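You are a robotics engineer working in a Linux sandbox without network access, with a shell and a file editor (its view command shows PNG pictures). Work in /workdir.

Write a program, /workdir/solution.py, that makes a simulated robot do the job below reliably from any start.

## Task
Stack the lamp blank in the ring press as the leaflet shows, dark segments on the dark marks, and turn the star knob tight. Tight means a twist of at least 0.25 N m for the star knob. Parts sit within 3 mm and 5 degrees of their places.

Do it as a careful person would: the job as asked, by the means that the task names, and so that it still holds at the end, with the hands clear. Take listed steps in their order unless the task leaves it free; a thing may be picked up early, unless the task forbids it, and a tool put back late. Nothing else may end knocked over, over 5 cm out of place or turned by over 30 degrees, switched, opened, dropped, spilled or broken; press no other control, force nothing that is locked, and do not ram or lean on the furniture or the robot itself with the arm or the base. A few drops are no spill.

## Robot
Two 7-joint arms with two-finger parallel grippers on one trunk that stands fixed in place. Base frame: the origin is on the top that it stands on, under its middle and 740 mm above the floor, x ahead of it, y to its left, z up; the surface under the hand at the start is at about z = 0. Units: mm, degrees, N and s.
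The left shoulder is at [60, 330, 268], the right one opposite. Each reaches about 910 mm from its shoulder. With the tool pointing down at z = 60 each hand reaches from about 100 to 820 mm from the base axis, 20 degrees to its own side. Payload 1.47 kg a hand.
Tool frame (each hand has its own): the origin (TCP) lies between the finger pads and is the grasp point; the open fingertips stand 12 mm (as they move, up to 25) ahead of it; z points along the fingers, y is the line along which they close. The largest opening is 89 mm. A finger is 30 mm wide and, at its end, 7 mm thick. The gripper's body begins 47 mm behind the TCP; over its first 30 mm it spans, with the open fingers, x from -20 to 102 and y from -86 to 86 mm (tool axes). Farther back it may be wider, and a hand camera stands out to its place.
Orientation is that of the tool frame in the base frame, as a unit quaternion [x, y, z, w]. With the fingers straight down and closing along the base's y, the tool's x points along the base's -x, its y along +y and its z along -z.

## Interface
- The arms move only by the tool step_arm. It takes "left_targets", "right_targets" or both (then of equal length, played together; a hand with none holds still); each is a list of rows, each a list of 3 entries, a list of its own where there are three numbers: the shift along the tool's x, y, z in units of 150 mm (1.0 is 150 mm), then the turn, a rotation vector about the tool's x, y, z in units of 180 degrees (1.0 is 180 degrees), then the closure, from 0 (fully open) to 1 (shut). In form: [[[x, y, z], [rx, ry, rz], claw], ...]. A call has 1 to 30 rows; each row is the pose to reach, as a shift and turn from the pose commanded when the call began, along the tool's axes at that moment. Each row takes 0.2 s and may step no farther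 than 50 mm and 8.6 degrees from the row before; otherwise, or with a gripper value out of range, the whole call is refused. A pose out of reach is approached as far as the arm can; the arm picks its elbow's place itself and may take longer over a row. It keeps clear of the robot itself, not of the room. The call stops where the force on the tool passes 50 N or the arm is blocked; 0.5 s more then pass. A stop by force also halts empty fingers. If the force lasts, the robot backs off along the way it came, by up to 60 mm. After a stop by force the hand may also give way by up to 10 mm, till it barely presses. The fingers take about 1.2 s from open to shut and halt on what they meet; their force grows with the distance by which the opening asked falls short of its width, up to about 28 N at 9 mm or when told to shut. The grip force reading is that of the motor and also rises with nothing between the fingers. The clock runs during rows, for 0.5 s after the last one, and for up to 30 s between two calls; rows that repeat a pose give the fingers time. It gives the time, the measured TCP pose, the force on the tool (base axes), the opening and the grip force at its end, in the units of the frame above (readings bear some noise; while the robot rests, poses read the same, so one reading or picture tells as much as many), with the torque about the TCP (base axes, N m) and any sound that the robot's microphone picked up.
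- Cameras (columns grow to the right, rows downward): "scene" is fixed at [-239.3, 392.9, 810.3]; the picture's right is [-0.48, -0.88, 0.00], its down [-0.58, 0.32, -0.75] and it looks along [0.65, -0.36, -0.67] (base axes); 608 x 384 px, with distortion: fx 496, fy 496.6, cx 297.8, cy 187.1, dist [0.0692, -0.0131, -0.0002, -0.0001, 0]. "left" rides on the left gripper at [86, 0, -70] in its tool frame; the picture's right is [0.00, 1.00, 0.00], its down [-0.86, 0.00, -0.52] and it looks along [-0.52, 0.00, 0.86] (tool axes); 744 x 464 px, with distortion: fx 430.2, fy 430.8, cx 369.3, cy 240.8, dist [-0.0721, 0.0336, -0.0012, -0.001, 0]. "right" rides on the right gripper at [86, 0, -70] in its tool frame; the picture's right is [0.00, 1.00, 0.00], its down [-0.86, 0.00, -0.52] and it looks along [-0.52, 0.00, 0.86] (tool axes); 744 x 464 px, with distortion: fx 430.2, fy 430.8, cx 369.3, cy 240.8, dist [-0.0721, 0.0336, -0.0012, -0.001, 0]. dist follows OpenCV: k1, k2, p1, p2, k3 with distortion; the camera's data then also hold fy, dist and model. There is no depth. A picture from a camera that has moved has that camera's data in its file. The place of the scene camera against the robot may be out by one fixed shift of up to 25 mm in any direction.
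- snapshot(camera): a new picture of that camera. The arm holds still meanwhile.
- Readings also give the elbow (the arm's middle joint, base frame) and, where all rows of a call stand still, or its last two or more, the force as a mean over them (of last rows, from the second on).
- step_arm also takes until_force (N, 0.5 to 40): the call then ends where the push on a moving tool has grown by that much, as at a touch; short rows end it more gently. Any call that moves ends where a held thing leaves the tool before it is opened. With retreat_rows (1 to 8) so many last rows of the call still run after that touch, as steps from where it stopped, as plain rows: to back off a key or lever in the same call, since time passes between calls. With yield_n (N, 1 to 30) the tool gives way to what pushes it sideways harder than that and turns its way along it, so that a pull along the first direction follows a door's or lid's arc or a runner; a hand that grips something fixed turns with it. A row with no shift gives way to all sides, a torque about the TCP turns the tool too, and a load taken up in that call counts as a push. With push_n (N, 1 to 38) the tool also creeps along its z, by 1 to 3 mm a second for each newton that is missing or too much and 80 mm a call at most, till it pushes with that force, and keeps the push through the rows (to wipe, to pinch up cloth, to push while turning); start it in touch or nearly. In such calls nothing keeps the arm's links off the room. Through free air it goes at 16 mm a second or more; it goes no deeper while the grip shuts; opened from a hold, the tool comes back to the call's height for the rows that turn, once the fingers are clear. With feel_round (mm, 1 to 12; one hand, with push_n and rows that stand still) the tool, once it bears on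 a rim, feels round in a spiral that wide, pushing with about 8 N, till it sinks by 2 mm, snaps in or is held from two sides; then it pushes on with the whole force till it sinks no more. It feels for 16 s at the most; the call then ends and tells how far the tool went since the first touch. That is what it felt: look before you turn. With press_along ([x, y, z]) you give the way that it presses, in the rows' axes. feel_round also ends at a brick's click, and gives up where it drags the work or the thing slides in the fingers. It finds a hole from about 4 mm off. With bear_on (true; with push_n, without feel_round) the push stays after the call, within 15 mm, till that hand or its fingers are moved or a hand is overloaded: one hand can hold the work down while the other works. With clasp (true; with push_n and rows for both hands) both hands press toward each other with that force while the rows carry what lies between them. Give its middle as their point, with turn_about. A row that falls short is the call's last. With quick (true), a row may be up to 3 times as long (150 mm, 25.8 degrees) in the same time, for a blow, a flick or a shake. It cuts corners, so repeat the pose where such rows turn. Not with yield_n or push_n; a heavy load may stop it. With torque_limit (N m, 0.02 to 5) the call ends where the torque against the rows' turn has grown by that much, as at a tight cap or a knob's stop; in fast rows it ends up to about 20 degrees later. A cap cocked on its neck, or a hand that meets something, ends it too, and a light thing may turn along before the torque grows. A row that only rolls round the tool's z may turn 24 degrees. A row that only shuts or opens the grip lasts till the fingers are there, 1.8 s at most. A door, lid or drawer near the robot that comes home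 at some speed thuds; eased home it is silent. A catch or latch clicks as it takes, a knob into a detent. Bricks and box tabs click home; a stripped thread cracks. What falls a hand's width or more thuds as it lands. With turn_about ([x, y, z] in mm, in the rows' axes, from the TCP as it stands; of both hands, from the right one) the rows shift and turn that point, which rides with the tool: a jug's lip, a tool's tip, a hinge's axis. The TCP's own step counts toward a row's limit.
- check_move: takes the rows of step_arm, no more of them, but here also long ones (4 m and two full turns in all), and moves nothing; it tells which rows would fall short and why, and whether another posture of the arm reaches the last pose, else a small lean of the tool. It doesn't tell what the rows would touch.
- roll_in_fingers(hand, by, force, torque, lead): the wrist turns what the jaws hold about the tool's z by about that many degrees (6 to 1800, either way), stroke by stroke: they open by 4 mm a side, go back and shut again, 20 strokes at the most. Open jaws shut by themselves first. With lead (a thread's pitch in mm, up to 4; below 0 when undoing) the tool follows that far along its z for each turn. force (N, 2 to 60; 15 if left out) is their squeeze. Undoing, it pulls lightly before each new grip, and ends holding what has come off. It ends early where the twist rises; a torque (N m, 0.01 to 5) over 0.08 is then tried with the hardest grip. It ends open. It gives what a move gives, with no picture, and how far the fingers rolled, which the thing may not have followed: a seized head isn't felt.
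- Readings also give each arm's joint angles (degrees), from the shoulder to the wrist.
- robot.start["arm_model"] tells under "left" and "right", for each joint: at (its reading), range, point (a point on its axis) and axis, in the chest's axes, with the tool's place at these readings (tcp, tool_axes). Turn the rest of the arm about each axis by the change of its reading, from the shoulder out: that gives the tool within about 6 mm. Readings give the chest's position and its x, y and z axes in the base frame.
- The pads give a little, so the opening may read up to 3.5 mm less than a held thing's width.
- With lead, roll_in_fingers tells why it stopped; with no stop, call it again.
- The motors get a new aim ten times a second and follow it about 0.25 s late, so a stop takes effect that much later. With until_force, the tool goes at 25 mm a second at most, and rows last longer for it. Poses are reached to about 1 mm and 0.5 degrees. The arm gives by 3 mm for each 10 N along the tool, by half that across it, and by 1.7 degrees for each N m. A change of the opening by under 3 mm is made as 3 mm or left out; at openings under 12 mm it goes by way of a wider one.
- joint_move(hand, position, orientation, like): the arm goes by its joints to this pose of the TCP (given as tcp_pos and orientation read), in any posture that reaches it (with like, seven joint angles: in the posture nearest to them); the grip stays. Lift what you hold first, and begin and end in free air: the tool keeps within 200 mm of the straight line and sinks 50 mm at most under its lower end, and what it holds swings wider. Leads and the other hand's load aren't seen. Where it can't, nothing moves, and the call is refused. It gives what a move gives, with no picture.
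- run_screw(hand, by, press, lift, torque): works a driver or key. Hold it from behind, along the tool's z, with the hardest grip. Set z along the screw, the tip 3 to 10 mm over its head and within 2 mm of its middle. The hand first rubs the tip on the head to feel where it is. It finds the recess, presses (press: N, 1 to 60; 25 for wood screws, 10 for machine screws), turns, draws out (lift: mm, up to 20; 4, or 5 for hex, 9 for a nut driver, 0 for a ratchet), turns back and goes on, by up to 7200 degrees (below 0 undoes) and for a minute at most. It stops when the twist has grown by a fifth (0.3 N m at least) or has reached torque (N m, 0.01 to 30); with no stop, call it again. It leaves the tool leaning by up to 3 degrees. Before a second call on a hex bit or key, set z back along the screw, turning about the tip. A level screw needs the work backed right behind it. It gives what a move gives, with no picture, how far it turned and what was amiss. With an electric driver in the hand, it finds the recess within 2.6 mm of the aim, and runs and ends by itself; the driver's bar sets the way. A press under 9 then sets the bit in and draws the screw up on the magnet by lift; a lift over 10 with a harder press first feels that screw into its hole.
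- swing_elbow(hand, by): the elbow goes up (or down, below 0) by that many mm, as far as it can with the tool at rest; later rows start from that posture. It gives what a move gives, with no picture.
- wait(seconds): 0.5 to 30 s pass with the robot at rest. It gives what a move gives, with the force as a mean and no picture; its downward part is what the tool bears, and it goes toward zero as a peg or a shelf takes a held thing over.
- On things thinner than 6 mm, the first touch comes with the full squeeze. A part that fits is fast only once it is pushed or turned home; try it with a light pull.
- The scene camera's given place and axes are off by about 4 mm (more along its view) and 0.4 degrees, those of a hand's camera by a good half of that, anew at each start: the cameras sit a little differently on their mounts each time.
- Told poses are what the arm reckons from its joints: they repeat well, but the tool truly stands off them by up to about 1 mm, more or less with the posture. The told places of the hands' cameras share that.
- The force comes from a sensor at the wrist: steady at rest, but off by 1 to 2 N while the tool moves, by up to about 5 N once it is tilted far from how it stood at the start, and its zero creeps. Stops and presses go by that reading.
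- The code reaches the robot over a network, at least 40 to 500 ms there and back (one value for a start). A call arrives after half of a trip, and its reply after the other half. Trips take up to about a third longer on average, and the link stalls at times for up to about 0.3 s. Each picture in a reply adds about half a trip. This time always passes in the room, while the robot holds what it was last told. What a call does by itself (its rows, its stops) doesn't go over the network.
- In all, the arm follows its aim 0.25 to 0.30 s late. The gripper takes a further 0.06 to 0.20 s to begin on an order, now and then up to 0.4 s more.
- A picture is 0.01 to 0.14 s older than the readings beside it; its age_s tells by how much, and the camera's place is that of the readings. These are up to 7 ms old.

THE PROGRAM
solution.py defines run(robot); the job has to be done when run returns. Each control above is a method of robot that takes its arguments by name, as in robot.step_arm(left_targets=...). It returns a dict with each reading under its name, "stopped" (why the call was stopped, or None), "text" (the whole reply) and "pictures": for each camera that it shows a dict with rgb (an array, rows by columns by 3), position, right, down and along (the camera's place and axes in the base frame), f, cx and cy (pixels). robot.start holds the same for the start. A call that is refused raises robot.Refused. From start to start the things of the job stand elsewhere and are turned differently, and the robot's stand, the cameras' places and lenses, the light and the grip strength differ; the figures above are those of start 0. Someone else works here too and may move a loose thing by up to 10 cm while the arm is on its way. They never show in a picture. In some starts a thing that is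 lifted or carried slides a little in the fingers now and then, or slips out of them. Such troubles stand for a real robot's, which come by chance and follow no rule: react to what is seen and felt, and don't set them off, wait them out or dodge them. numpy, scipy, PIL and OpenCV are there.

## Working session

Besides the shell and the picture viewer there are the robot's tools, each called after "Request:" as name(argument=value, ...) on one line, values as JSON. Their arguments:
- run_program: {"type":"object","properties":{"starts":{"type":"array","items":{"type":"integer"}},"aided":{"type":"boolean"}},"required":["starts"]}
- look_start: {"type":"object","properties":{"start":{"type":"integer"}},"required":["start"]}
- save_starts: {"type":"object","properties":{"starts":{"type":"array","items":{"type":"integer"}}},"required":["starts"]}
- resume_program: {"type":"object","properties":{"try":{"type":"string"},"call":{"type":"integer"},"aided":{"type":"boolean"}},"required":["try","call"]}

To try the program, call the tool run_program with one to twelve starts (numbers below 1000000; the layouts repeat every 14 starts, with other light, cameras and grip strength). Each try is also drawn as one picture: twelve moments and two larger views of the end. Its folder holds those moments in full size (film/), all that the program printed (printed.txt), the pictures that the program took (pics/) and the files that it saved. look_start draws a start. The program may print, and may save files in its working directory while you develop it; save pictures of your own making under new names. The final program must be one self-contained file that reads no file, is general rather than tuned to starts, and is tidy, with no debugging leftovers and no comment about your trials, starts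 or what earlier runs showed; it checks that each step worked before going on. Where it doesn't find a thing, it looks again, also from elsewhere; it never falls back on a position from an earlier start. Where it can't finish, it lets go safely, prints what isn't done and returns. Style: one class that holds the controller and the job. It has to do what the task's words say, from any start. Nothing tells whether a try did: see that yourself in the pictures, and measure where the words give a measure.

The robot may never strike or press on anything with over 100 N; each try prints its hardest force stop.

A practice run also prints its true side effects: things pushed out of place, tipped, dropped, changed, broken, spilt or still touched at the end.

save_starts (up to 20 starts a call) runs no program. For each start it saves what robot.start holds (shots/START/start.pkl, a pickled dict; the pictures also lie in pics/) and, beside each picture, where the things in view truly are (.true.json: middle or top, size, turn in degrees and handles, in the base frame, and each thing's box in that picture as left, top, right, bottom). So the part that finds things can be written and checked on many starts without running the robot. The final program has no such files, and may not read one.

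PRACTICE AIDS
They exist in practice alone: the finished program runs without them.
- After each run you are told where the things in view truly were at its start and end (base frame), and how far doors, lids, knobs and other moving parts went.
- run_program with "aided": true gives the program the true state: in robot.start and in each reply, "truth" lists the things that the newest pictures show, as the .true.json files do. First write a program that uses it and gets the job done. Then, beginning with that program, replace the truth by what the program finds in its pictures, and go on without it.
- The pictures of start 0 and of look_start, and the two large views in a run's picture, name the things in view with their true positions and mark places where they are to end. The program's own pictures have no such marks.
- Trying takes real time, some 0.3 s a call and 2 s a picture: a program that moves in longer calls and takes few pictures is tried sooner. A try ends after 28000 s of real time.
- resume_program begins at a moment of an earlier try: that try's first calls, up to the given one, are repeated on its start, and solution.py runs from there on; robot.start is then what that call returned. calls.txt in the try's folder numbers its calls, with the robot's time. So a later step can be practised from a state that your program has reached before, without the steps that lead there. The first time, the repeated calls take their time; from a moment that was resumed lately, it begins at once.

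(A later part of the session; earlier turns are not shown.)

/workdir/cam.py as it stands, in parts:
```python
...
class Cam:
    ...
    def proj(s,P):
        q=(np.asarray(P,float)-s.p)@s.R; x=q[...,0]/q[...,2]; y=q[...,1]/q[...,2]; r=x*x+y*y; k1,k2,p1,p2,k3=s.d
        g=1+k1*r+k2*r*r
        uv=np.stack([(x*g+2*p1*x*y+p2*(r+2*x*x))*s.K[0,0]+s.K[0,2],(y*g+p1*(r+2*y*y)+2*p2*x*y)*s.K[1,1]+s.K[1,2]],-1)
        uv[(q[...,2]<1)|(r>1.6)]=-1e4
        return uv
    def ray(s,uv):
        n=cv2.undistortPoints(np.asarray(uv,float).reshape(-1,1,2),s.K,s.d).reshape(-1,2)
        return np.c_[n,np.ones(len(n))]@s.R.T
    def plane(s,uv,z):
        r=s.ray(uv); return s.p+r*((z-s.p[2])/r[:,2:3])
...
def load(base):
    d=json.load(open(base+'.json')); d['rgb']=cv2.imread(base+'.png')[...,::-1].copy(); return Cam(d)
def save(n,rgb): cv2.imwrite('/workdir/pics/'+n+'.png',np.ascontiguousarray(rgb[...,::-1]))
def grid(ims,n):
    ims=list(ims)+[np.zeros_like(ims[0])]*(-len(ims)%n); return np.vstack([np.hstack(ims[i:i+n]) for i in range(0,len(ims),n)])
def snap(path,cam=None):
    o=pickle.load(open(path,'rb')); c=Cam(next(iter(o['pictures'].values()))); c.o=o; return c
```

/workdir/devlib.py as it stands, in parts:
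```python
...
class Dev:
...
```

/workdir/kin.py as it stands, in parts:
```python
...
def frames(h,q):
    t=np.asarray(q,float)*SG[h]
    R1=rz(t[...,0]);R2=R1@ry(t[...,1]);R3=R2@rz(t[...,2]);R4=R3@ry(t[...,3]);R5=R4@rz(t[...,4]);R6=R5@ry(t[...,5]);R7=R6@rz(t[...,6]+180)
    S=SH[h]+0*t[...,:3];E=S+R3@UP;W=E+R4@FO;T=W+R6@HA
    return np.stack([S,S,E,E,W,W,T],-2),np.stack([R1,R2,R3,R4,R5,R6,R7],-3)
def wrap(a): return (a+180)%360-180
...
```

View /workdir/pics/a.png

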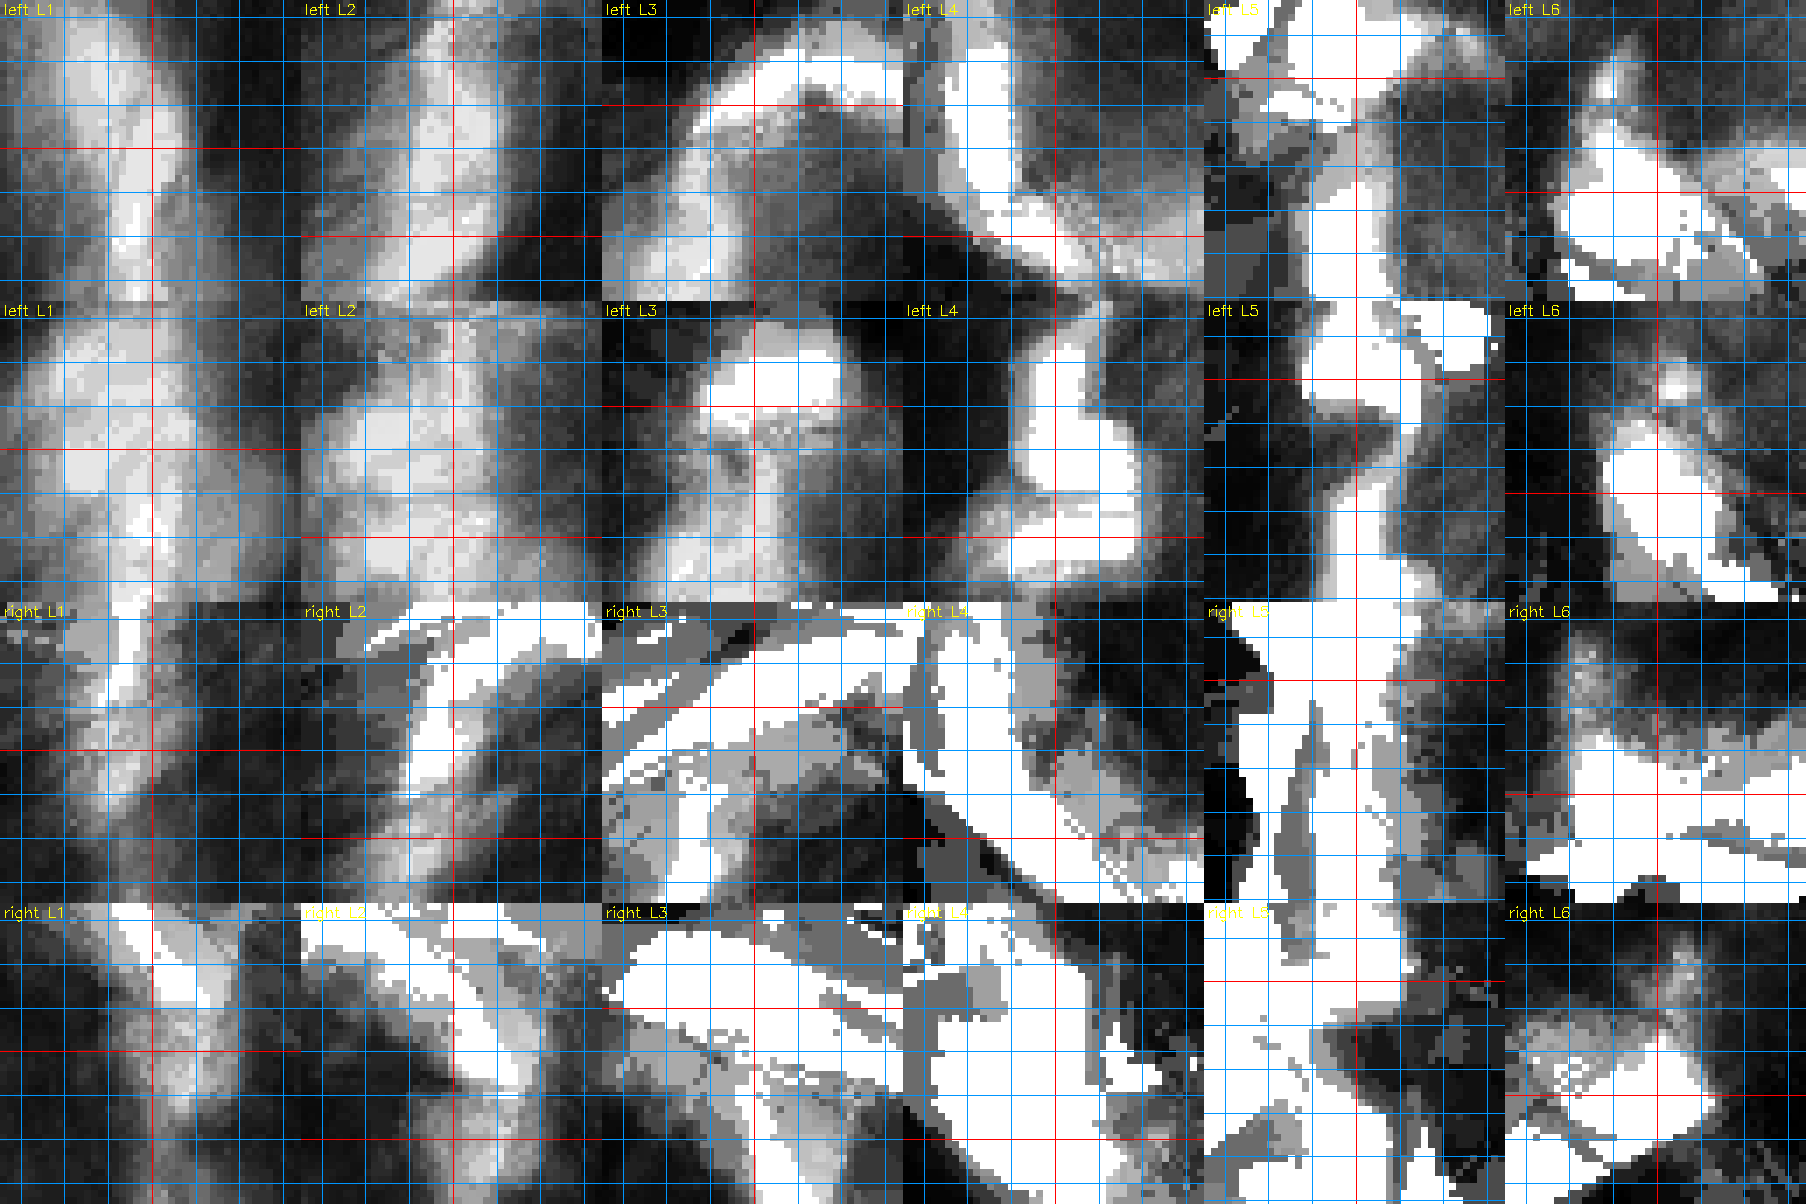

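```bash
cd /workdir; cat > ov.py <<'E'
from cam import *; import kin
ARM=np.array([
 (0,0,0,-215,58),(0,0,0,-150,55),(0,0,0,-80,55),(0,0,0,0,56),(0,0,-45,0,54),
 (1,0,-95,0,60),(1,0,-100,55,54),(1,0,-95,105,54),(1,0,-45,105,52),(1,0,0,105,56),(1,0,0,165,50),
 (2,-52,0,-85,48),(2,-42,-5,-42,50),(2,0,0,0,50),
 (3,0,62,0,54),(3,-40,68,45,46),(3,-77,60,92,52),(3,-77,0,95,50),(3,-77,0,150,46),
 (4,0,0,-150,46),(4,0,25,-100,42),(4,0,50,-52,38),(4,0,48,0,44),
 (5,0,0,0,44),(5,-40,0,5,48),(5,-76,0,0,50),(5,-76,0,50,44),(5,-76,0,90,42)],float)
def sph(h,q):
    P,R=kin.frames(h,q); L=ARM[:,0].astype(int); v=ARM[:,1:4]*[1,1 if h=='left' else -1,1]
    return P[...,L,:]+np.einsum('...nij,nj->...ni',R[...,L,:,:],v),ARM[:,4]
def draw(c,qs,k=1):
    im=cv2.resize(c.rgb,None,fx=k,fy=k); m=np.zeros(im.shape[:2],np.uint8)
    for h,q in qs.items():
        C,r=sph(h,q); uv=c.proj(C); d=(C-c.p)@c.R[:,2]
        for u,rr,dd in zip(uv,r,d):
            if u[0]>-1e3: cv2.circle(m,(int(u[0]*k),int(u[1]*k)),int(rr/dd*c.K[0,0]*k),255,-1)
    cv2.drawContours(im,cv2.findContours(m,cv2.RETR_LIST,cv2.CHAIN_APPROX_NONE)[0],-1,(255,0,0),1); return im
if __name__=='__main__':
    ims=[]
    for n,q in [('h',[54.1,-33.5,-16.7,125.7,-9.2,86.7,-139.4]),('i',[59.8,-36.8,-47.2,96.5,-27.7,108.4,-170]),('j',[59.8,-36.8,-47.2,96.5,-27.7,108.4,-170])]:
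        ims.append(cv2.resize(draw(snap(f'runs/005_start8/snap_{n}.pkl'),{'left':q})[::-1,::-1],(608,384)))
    for s in [1,2,8,9,6,31]:
        st=pickle.load(open(f'shots/{s}/start.pkl','rb')); ims.append(draw(Cam(st['pictures']['scene']),{h:st[h+'_joint angles'] for h in kin.SH}))
    save('a',grid(ims,3))
    for q in ([56.7,-25.2,-7.5,126.1,-19.5,90.7,-68.6],[47.7,-22.1,-10.1,99.5,-4.4,102,-143],[55.3,-17.3,-16.6,101.6,-5.0,95.1,-141.0],[52.8,-15.2,-5.1,124.5,-19.9,92.3,-39.0]):
        C,r=sph('right',q); print((C[:,1]-r).min(),(C[:,1]-r).argmin())
    c=snap('runs/005_start8/snap_k.pkl'); c2=snap('runs/005_start8/snap_j.pkl');c3=snap('runs/005_start8/snap_i.pkl')
    for cc,pts in ((c,[(397,0),(397,100)]),(c2,[(1085-744,0),(1122-744,455)]),(c3,[(55,0),(52,60),(88,460)])):
        for u,v in pts:
            r=cc.ray([[743-u,463-v]])[0]; print(cc.p+r*(-cc.p[1]/r[1]))
E
python3 ov.py && echo ok
```

```text
-492.5363030882745 14
-484.83950087437074 14
-472.408013812648 14
-449.3902737618348 14
[-24.28121292   0.         191.48472287]
[ -9.63689035   0.         105.98547089]
[-156.1810976     0.          728.46954233]
[  1.5853684    0.         108.33694242]
[-155.49041709    0.          804.60390273]
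[-160.41734849    0.          725.40515553]
[-34.08829655   0.         242.3455418 ]
ok
```

View /workdir/pics/a.png

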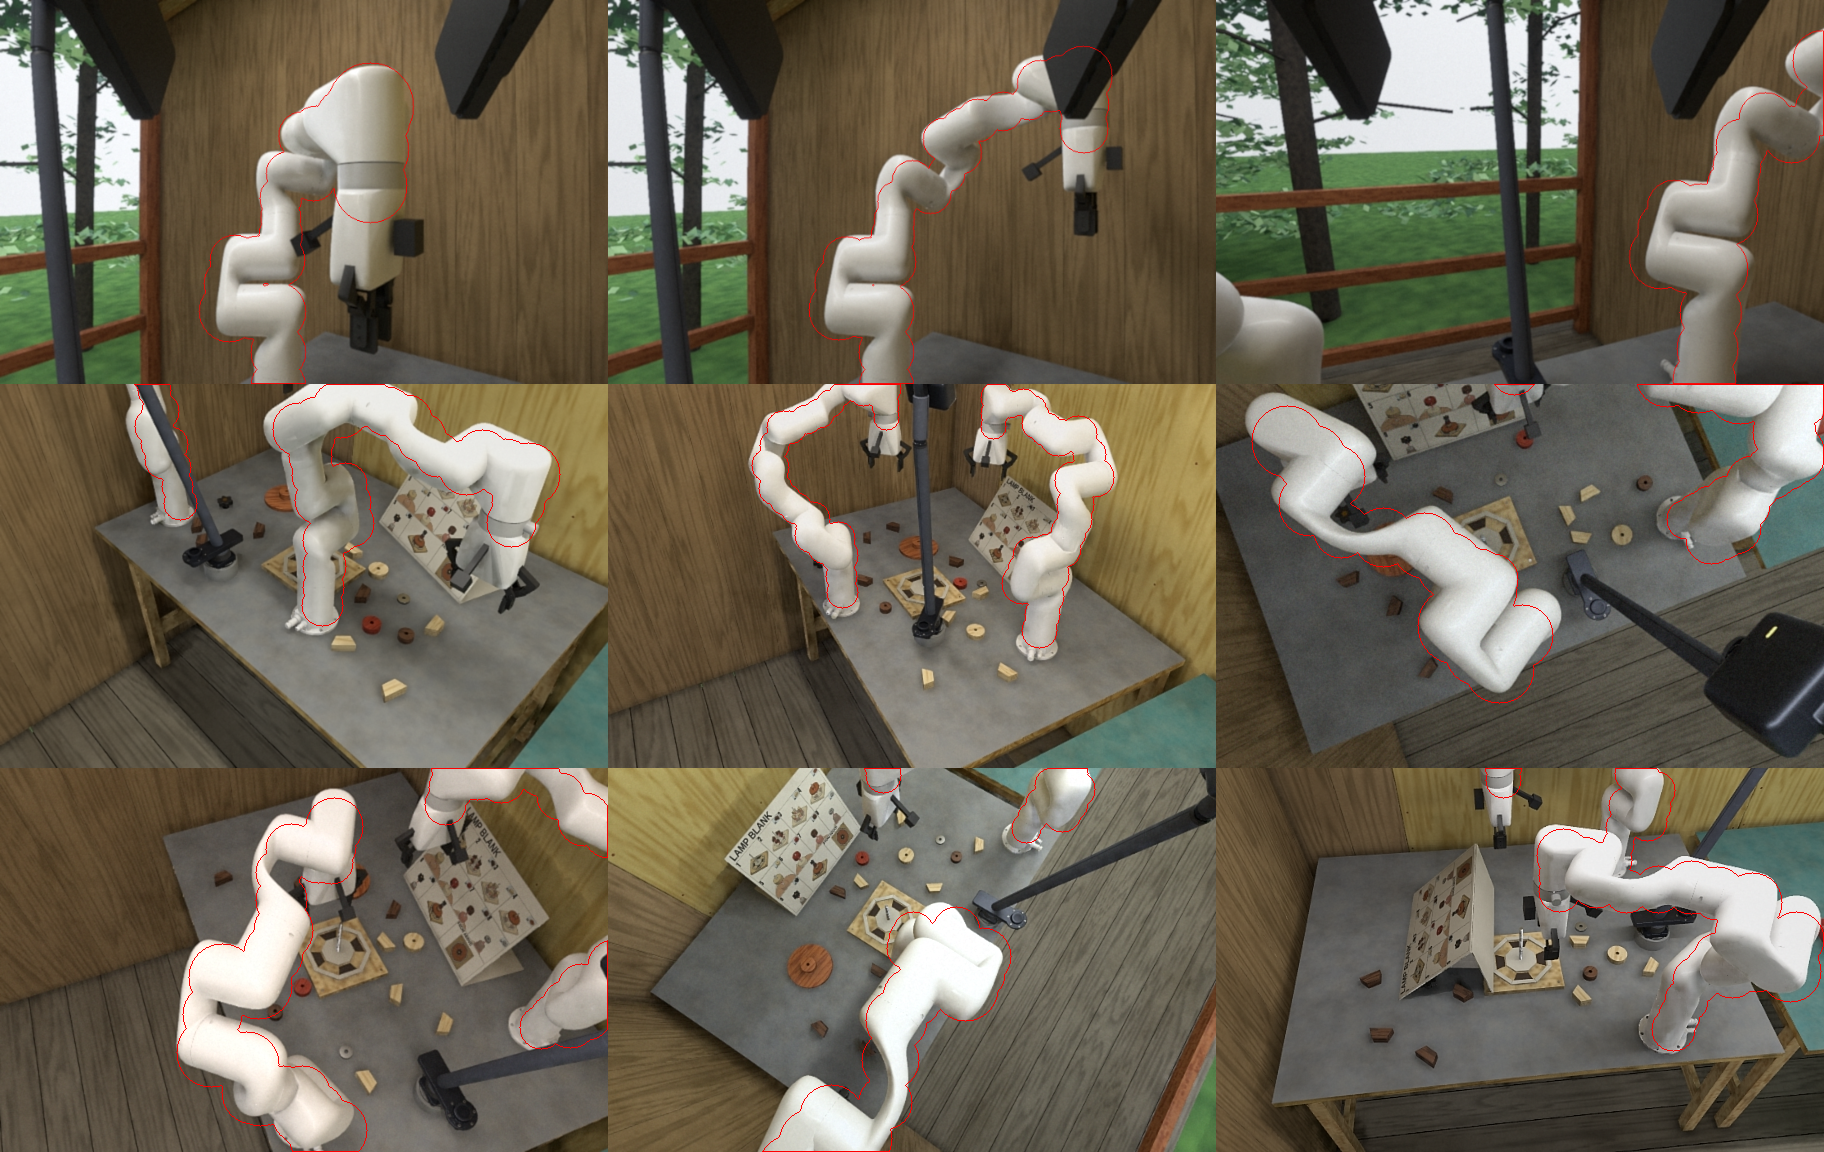

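```bash
cd /workdir
python3 -c "
from cam import *
a=snap('runs/006_start0/snap_p0.pkl').rgb; b=snap('runs/006_start0/snap_p5.pkl').rgb; c=load('runs/004_start0/pics/017_left').rgb;d=load('runs/004_start0/pics/022_left').rgb
f=lambda im,x,y,w,h:cv2.resize(im[y:y+h,x:x+w],(900,900*h//w),interpolation=cv2.INTER_CUBIC)
save('a',grid([f(a,190,60,360,360),f(b,150,40,420,420),f(c,130,120,344,344),f(d,0,200,260,260)],2))"
```

```text
(no output)
```

View /workdir/pics/a.png

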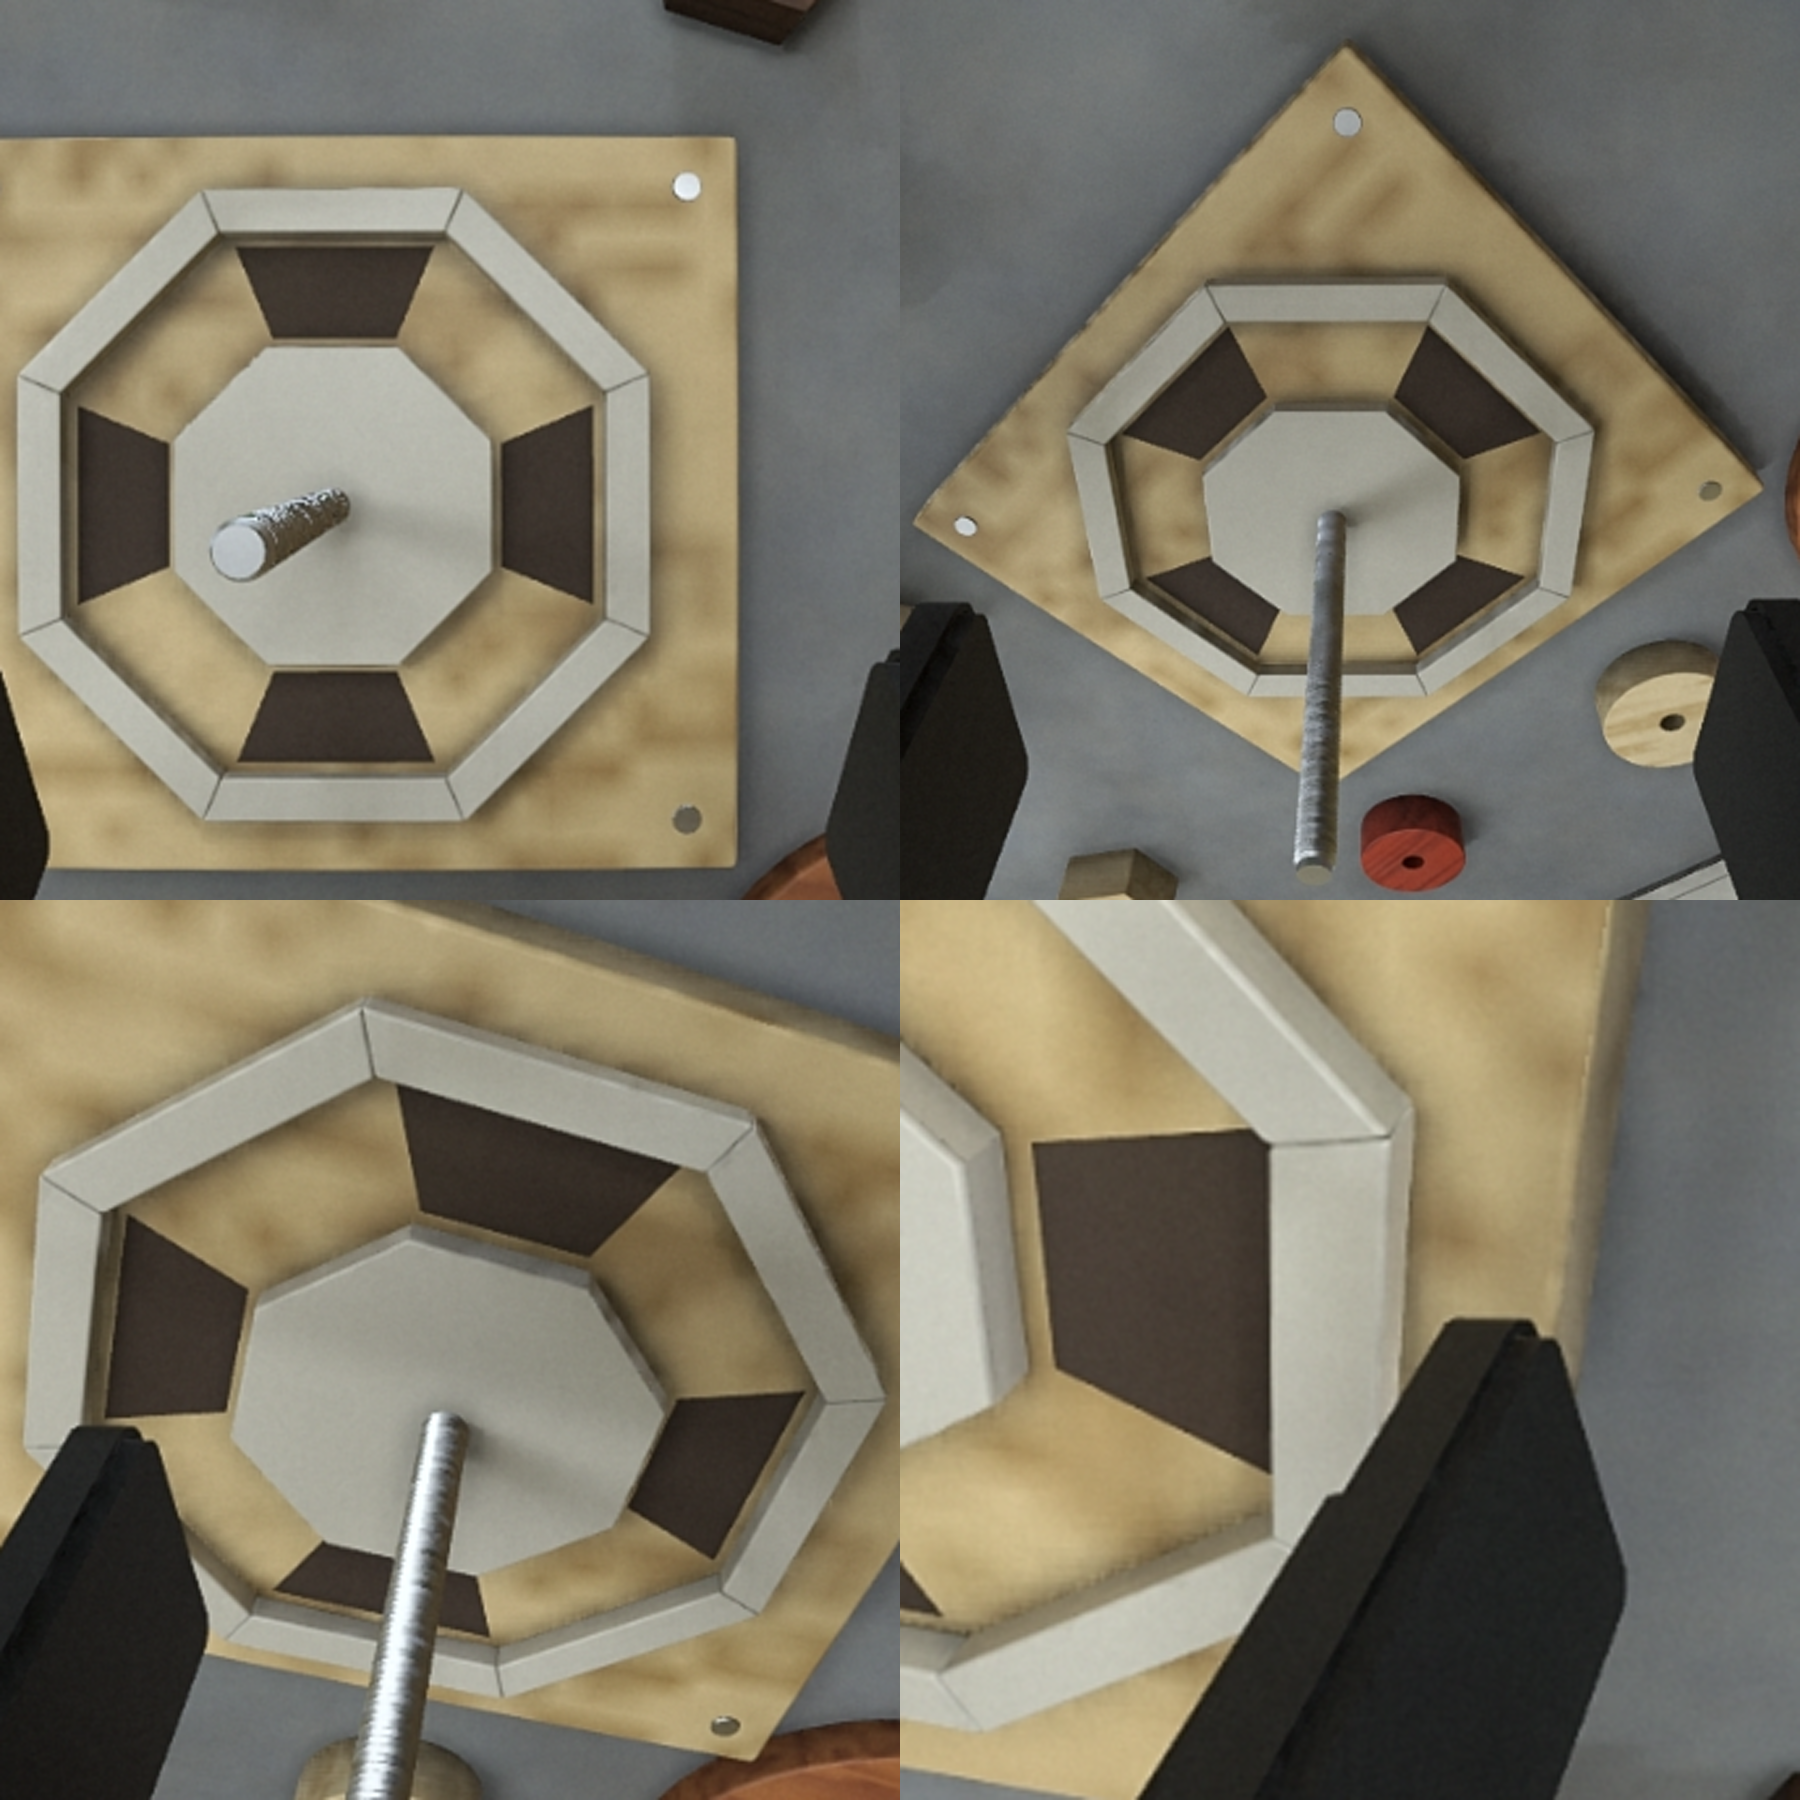

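```bash
cd /workdir; cat > meas.py <<'E'
from cam import *; import kin,copy
from scipy.optimize import least_squares
from scipy.spatial.transform import Rotation as Rot
from scipy.ndimage import map_coordinates
np.set_printoptions(precision=2,suppress=True,linewidth=160)
V=[snap(f'runs/006_start0/snap_p{i}.pkl') for i in range(8)]
for c in V: c.L=cv2.GaussianBlur(c.rgb.astype(np.float32),(0,0),.6); c.p0,c.R0=c.p,c.R
def poly(P,n,e=.12):
    t=np.linspace(e,1-e,n)[:,None]; A=np.array(P,float); B=np.roll(A,-1,0)
    return np.concatenate([a+(b-a)*t for a,b in zip(A,B)]),np.repeat(B-A,n,0)
T=np.tan(np.pi/8)
def octa(a,z): return [kin.rz(45*k)@[a,-a*T,z] for k in range(8)]
def model(x):
    cx,cy,yaw,zp,ai,ao,ins=x[:7]; R=kin.rz(yaw); out=[]
    for k in range(4):
        P,D=poly([[ai,-(ai*T-ins),zp],[ao,-(ao*T-ins),zp],[ao,ao*T-ins,zp],[ai,ai*T-ins,zp]],8); out.append((P@kin.rz(90*k).T,D@kin.rz(90*k).T))
    P=np.concatenate([o[0] for o in out])@R.T+[cx,cy,0]; D=np.concatenate([o[1] for o in out])@R.T
    return P,D/np.linalg.norm(D,axis=1,keepdims=True)
def setcam(c,e): c.p=c.p0+c.R0@e[:3]; c.R=c.R0@Rot.from_rotvec(e[3:6],degrees=True).as_matrix()
def find(c,P,D,w,ch=None):
    u=c.proj(P); t=c.proj(P+D*.5)-u; t/=np.linalg.norm(t,axis=1,keepdims=True)+1e-9; n=np.c_[t[:,1],-t[:,0]]
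    s=np.arange(-w,w+.01,.25); q=u[:,None]+n[:,None]*s[None,:,None]
    pr=np.stack([map_coordinates(c.L[...,k],[q[...,1],q[...,0]],order=1) for k in range(3)],-1)
    g=pr[:,4:]-pr[:,:-4]
    g=-g.sum(2) if ch is None else np.abs(g@ch)
    i=g.argmax(1).clip(1,g.shape[1]-2); r=np.arange(len(P)); a,b,d=g[r,i-1],g[r,i],g[r,i+1]
    off=s[2:-2][i]+.25*np.clip(.5*(a-d)/(a-2*b+d-1e-9),-1,1)
    return u+n*off[:,None],n,b
x=np.array([496,68,0,16,47,73,2,0,0,0,0,0,0.])
c=V[0]; print(c.plane([[190+335*.4,60+505*.4]],16))
x[:2]=c.plane([[190+335*.4,60+505*.4]],16)[0,:2]
for w in (8,6,4,2.5,2.5):
    P,D=model(x); obs=[]
    for c in V: setcam(c,x[7:]); u,n,b=find(c,P,D,w); obs.append((u,n,b>30))
    def f(x,parts=False):
        P,_=model(x); r=[]
        for c,(u,n,ok) in zip(V,obs): setcam(c,x[7:]); r.append(((c.proj(P)-u)*n).sum(1)[ok])
        return r if parts else np.concatenate(r+[x[7:10]*.2,x[10:]*2])
    x=least_squares(f,x,loss='cauchy',f_scale=.7).x; print(x,[(len(r),np.median(abs(r)).round(2)) for r in f(x,True)][:3])
for c in V: setcam(c,x[7:])
def fitring(fn,x0,ch,name,ws=(3,2,1.5)):
    y=np.array(x0,float); R=kin.rz(x[2])
    def m(y):
        P,D=fn(y); return P@R.T+[x[0],x[1],0],D@R.T/np.linalg.norm(D,axis=1,keepdims=True)
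    for w in ws:
        P,D=m(y); obs=[find(c,P,D,w,ch) for c in V]
        r=least_squares(lambda y:np.concatenate([((c.proj(m(y)[0])-u)*n).sum(1)[b>8] for c,(u,n,b) in zip(V,obs)]),y,loss='cauchy',f_scale=.4); y=r.x
    print(name,y,np.median(abs(r.fun)))
B=np.array([0,0,1.])
fitring(lambda y:poly(octa(*y),8),[43.5,x[3]+7],B,'hub')
fitring(lambda y:poly(octa(*y),8),[77,x[3]+8],B,'fence in')
fitring(lambda y:poly(octa(*y),8),[88,x[3]+8],B,'fence out')
fitring(lambda y:poly([kin.rz(90*k)@[y[0],-y[0],y[1]] for k in range(4)],16),[105,x[3]],np.array([1,0,-1.]),'plate',(6,3,2))
def tri(obs):
    A=0;b=0
    for c,uv in obs:
        r=c.ray([uv])[0]; r/=np.linalg.norm(r); M=np.eye(3)-np.outer(r,r); A=A+M;b=b+M@c.p
    return np.linalg.solve(A,b)
print('rod',tri([(V[0],(190+238.5*.4-.3,60+551*.4-.3)),(V[5],(150+(1314-900)*420/900-.3,40+874*420/900-.3))]))
print('rod dia',np.diff(V[0].plane([[190+210*.4,60+551*.4],[190+266*.4,60+551*.4]],160),axis=0),np.diff(V[5].plane([[150+394*420/900,40+860*420/900],[150+436*420/900,40+860*420/900]],157),axis=0))
c=V[5];print('hole',np.diff(c.plane([[150+760*420/900,40+722*420/900],[150+785*420/900,40+722*420/900]],20),axis=0))
E
python3 meas.py
```

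```text
[[455.88  52.17  16.  ]]
[456.48  53.4    0.08  18.97  50.65  78.69   2.2    0.1   -0.36 -25.51   0.25   0.47   0.13] [(128, np.float64(0.62)), (128, np.float64(0.15)), (126, np.float64(0.21))]
[456.83  53.58   0.13  18.97  50.18  78.01   2.18   0.1   -0.66 -22.44   0.21   0.47   0.07] [(128, np.float64(0.68)), (128, np.float64(0.16)), (128, np.float64(0.17))]
[456.26  53.32   0.06  18.84  51.06  79.25   2.22   0.59  -0.12 -28.11   0.3    0.39   0.14] [(128, np.float64(0.54)), (128, np.float64(0.11)), (128, np.float64(0.16))]
[456.8   53.59   0.02  18.86  50.28  77.96   2.18   0.58   0.01 -22.85   0.33   0.38   0.18] [(128, np.float64(0.49)), (128, np.float64(0.11)), (128, np.float64(0.17))]
[456.83  53.61  -0.    18.87  50.22  77.88   2.18   0.61   0.02 -22.49   0.33   0.38   0.19] [(128, np.float64(0.5)), (128, np.float64(0.11)), (128, np.float64(0.16))]
hub [46.78 26.07] 0.19923343517156838
fence in [75.12 32.55] 0.5501824482077949
fence out [84.79 35.06] 0.28069485143300127
plate [112.    17.33] 0.21228554140829398
rod [456.33  53.23 170.49]
rod dia [[9.55 0.   0.  ]] [[ 7.82 -7.89  0.  ]]
hole [[ 7.95 -8.4   0.  ]]
```

```bash
cd /workdir; sed -i "s|^for c in V: c.L|V+=[load(f'runs/004_start0/pics/{n}_left') for n in ['012','015','017','020','022','000']]\nfor c in V: c.L|; s|x\[7:10\]\*.2|x[7:10]*1|; s|for w in (8,6,4,2.5,2.5)|x[2:7]=[0,18,47,73,2]\nfor w in (8,6,4,3,2.5,2.5,2,2)|; s|for r in f(x,True)\]\[:3\])|for r in f(x,True)] if 0 else np.array([np.median(abs(r)) for r in f(x,True)]))|; s|\[77,x\[3\]+8\]|[77,x[3]+7]|; s|\[88,x\[3\]+8\]|[90,x[3]+7]|" meas.py; python3 meas.py | tail -9
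```

```text
[458.58  54.27   0.37  18.63  47.27  73.35   2.06  -0.89   0.17  -3.4    0.35   0.64  -0.15] [0.55 0.17 0.24 0.13 0.26 0.18 0.18 0.56 0.43 0.54 1.13 0.59 0.42 0.32]
[458.59  54.27   0.37  18.65  47.27  73.36   2.06  -0.92   0.15  -3.43   0.35   0.64  -0.15] [0.54 0.15 0.23 0.14 0.24 0.17 0.19 0.53 0.44 0.55 1.14 0.57 0.42 0.31]
hub [44.1  25.32] 0.3489878101322089
fence in [76.1  25.49] 0.3097639351336317
fence out [88.13 25.44] 0.29971944517981475
plate [105.24  17.87] 0.31979927293961846
rod [457.65  53.7  161.58]
rod dia [[8.54 0.05 0.  ]] [[ 7.   -6.98  0.  ]]
hole [[ 7.55 -7.87  0.  ]]
```

```bash
cd /workdir
cat > solution.py <<'E'
import sys,time; sys.path.insert(0,'/workdir')
from devlib import *
def run(robot):
    d=Dev(robot); out=[]; t0=time.time()
    def rec(pic,h): out.append(dict(pic=pic,hand=h,q={k:d.last[k+'_joint angles'] for k in kin.SH},op={k:d.last[k+'_opening'] for k in kin.SH},pose=(d.last[h+'_tcp_pos'],d.last[h+'_orientation'])))
    for h in kin.SH: rec(robot.start['pictures'][h],h)
    for h in kin.SH:
        q=np.array(d.last[h+'_joint angles']); a=[x for x in kin.wrap(q[6]+np.array([90,180,270.]))]
        for x in sorted(a,key=lambda x:abs(x-q[6])):
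            q[6]=np.clip(x,-155,155); P,R=kin.frames(h,q)
            o=robot.joint_move(hand=h,position=list(P[-1]),orientation=list(Rot.from_matrix(R[-1]).as_quat()),like=list(q)); d.last=o
            print(o['t'],(o[h+'_joint angles']-q).round(1),o['stopped'],round(time.time()-t0,1))
            rec(robot.snapshot(camera=h)['pictures'][h],h)
    pickle.dump(out,open('views.pkl','wb'))
E
```

```text
(no output)
```

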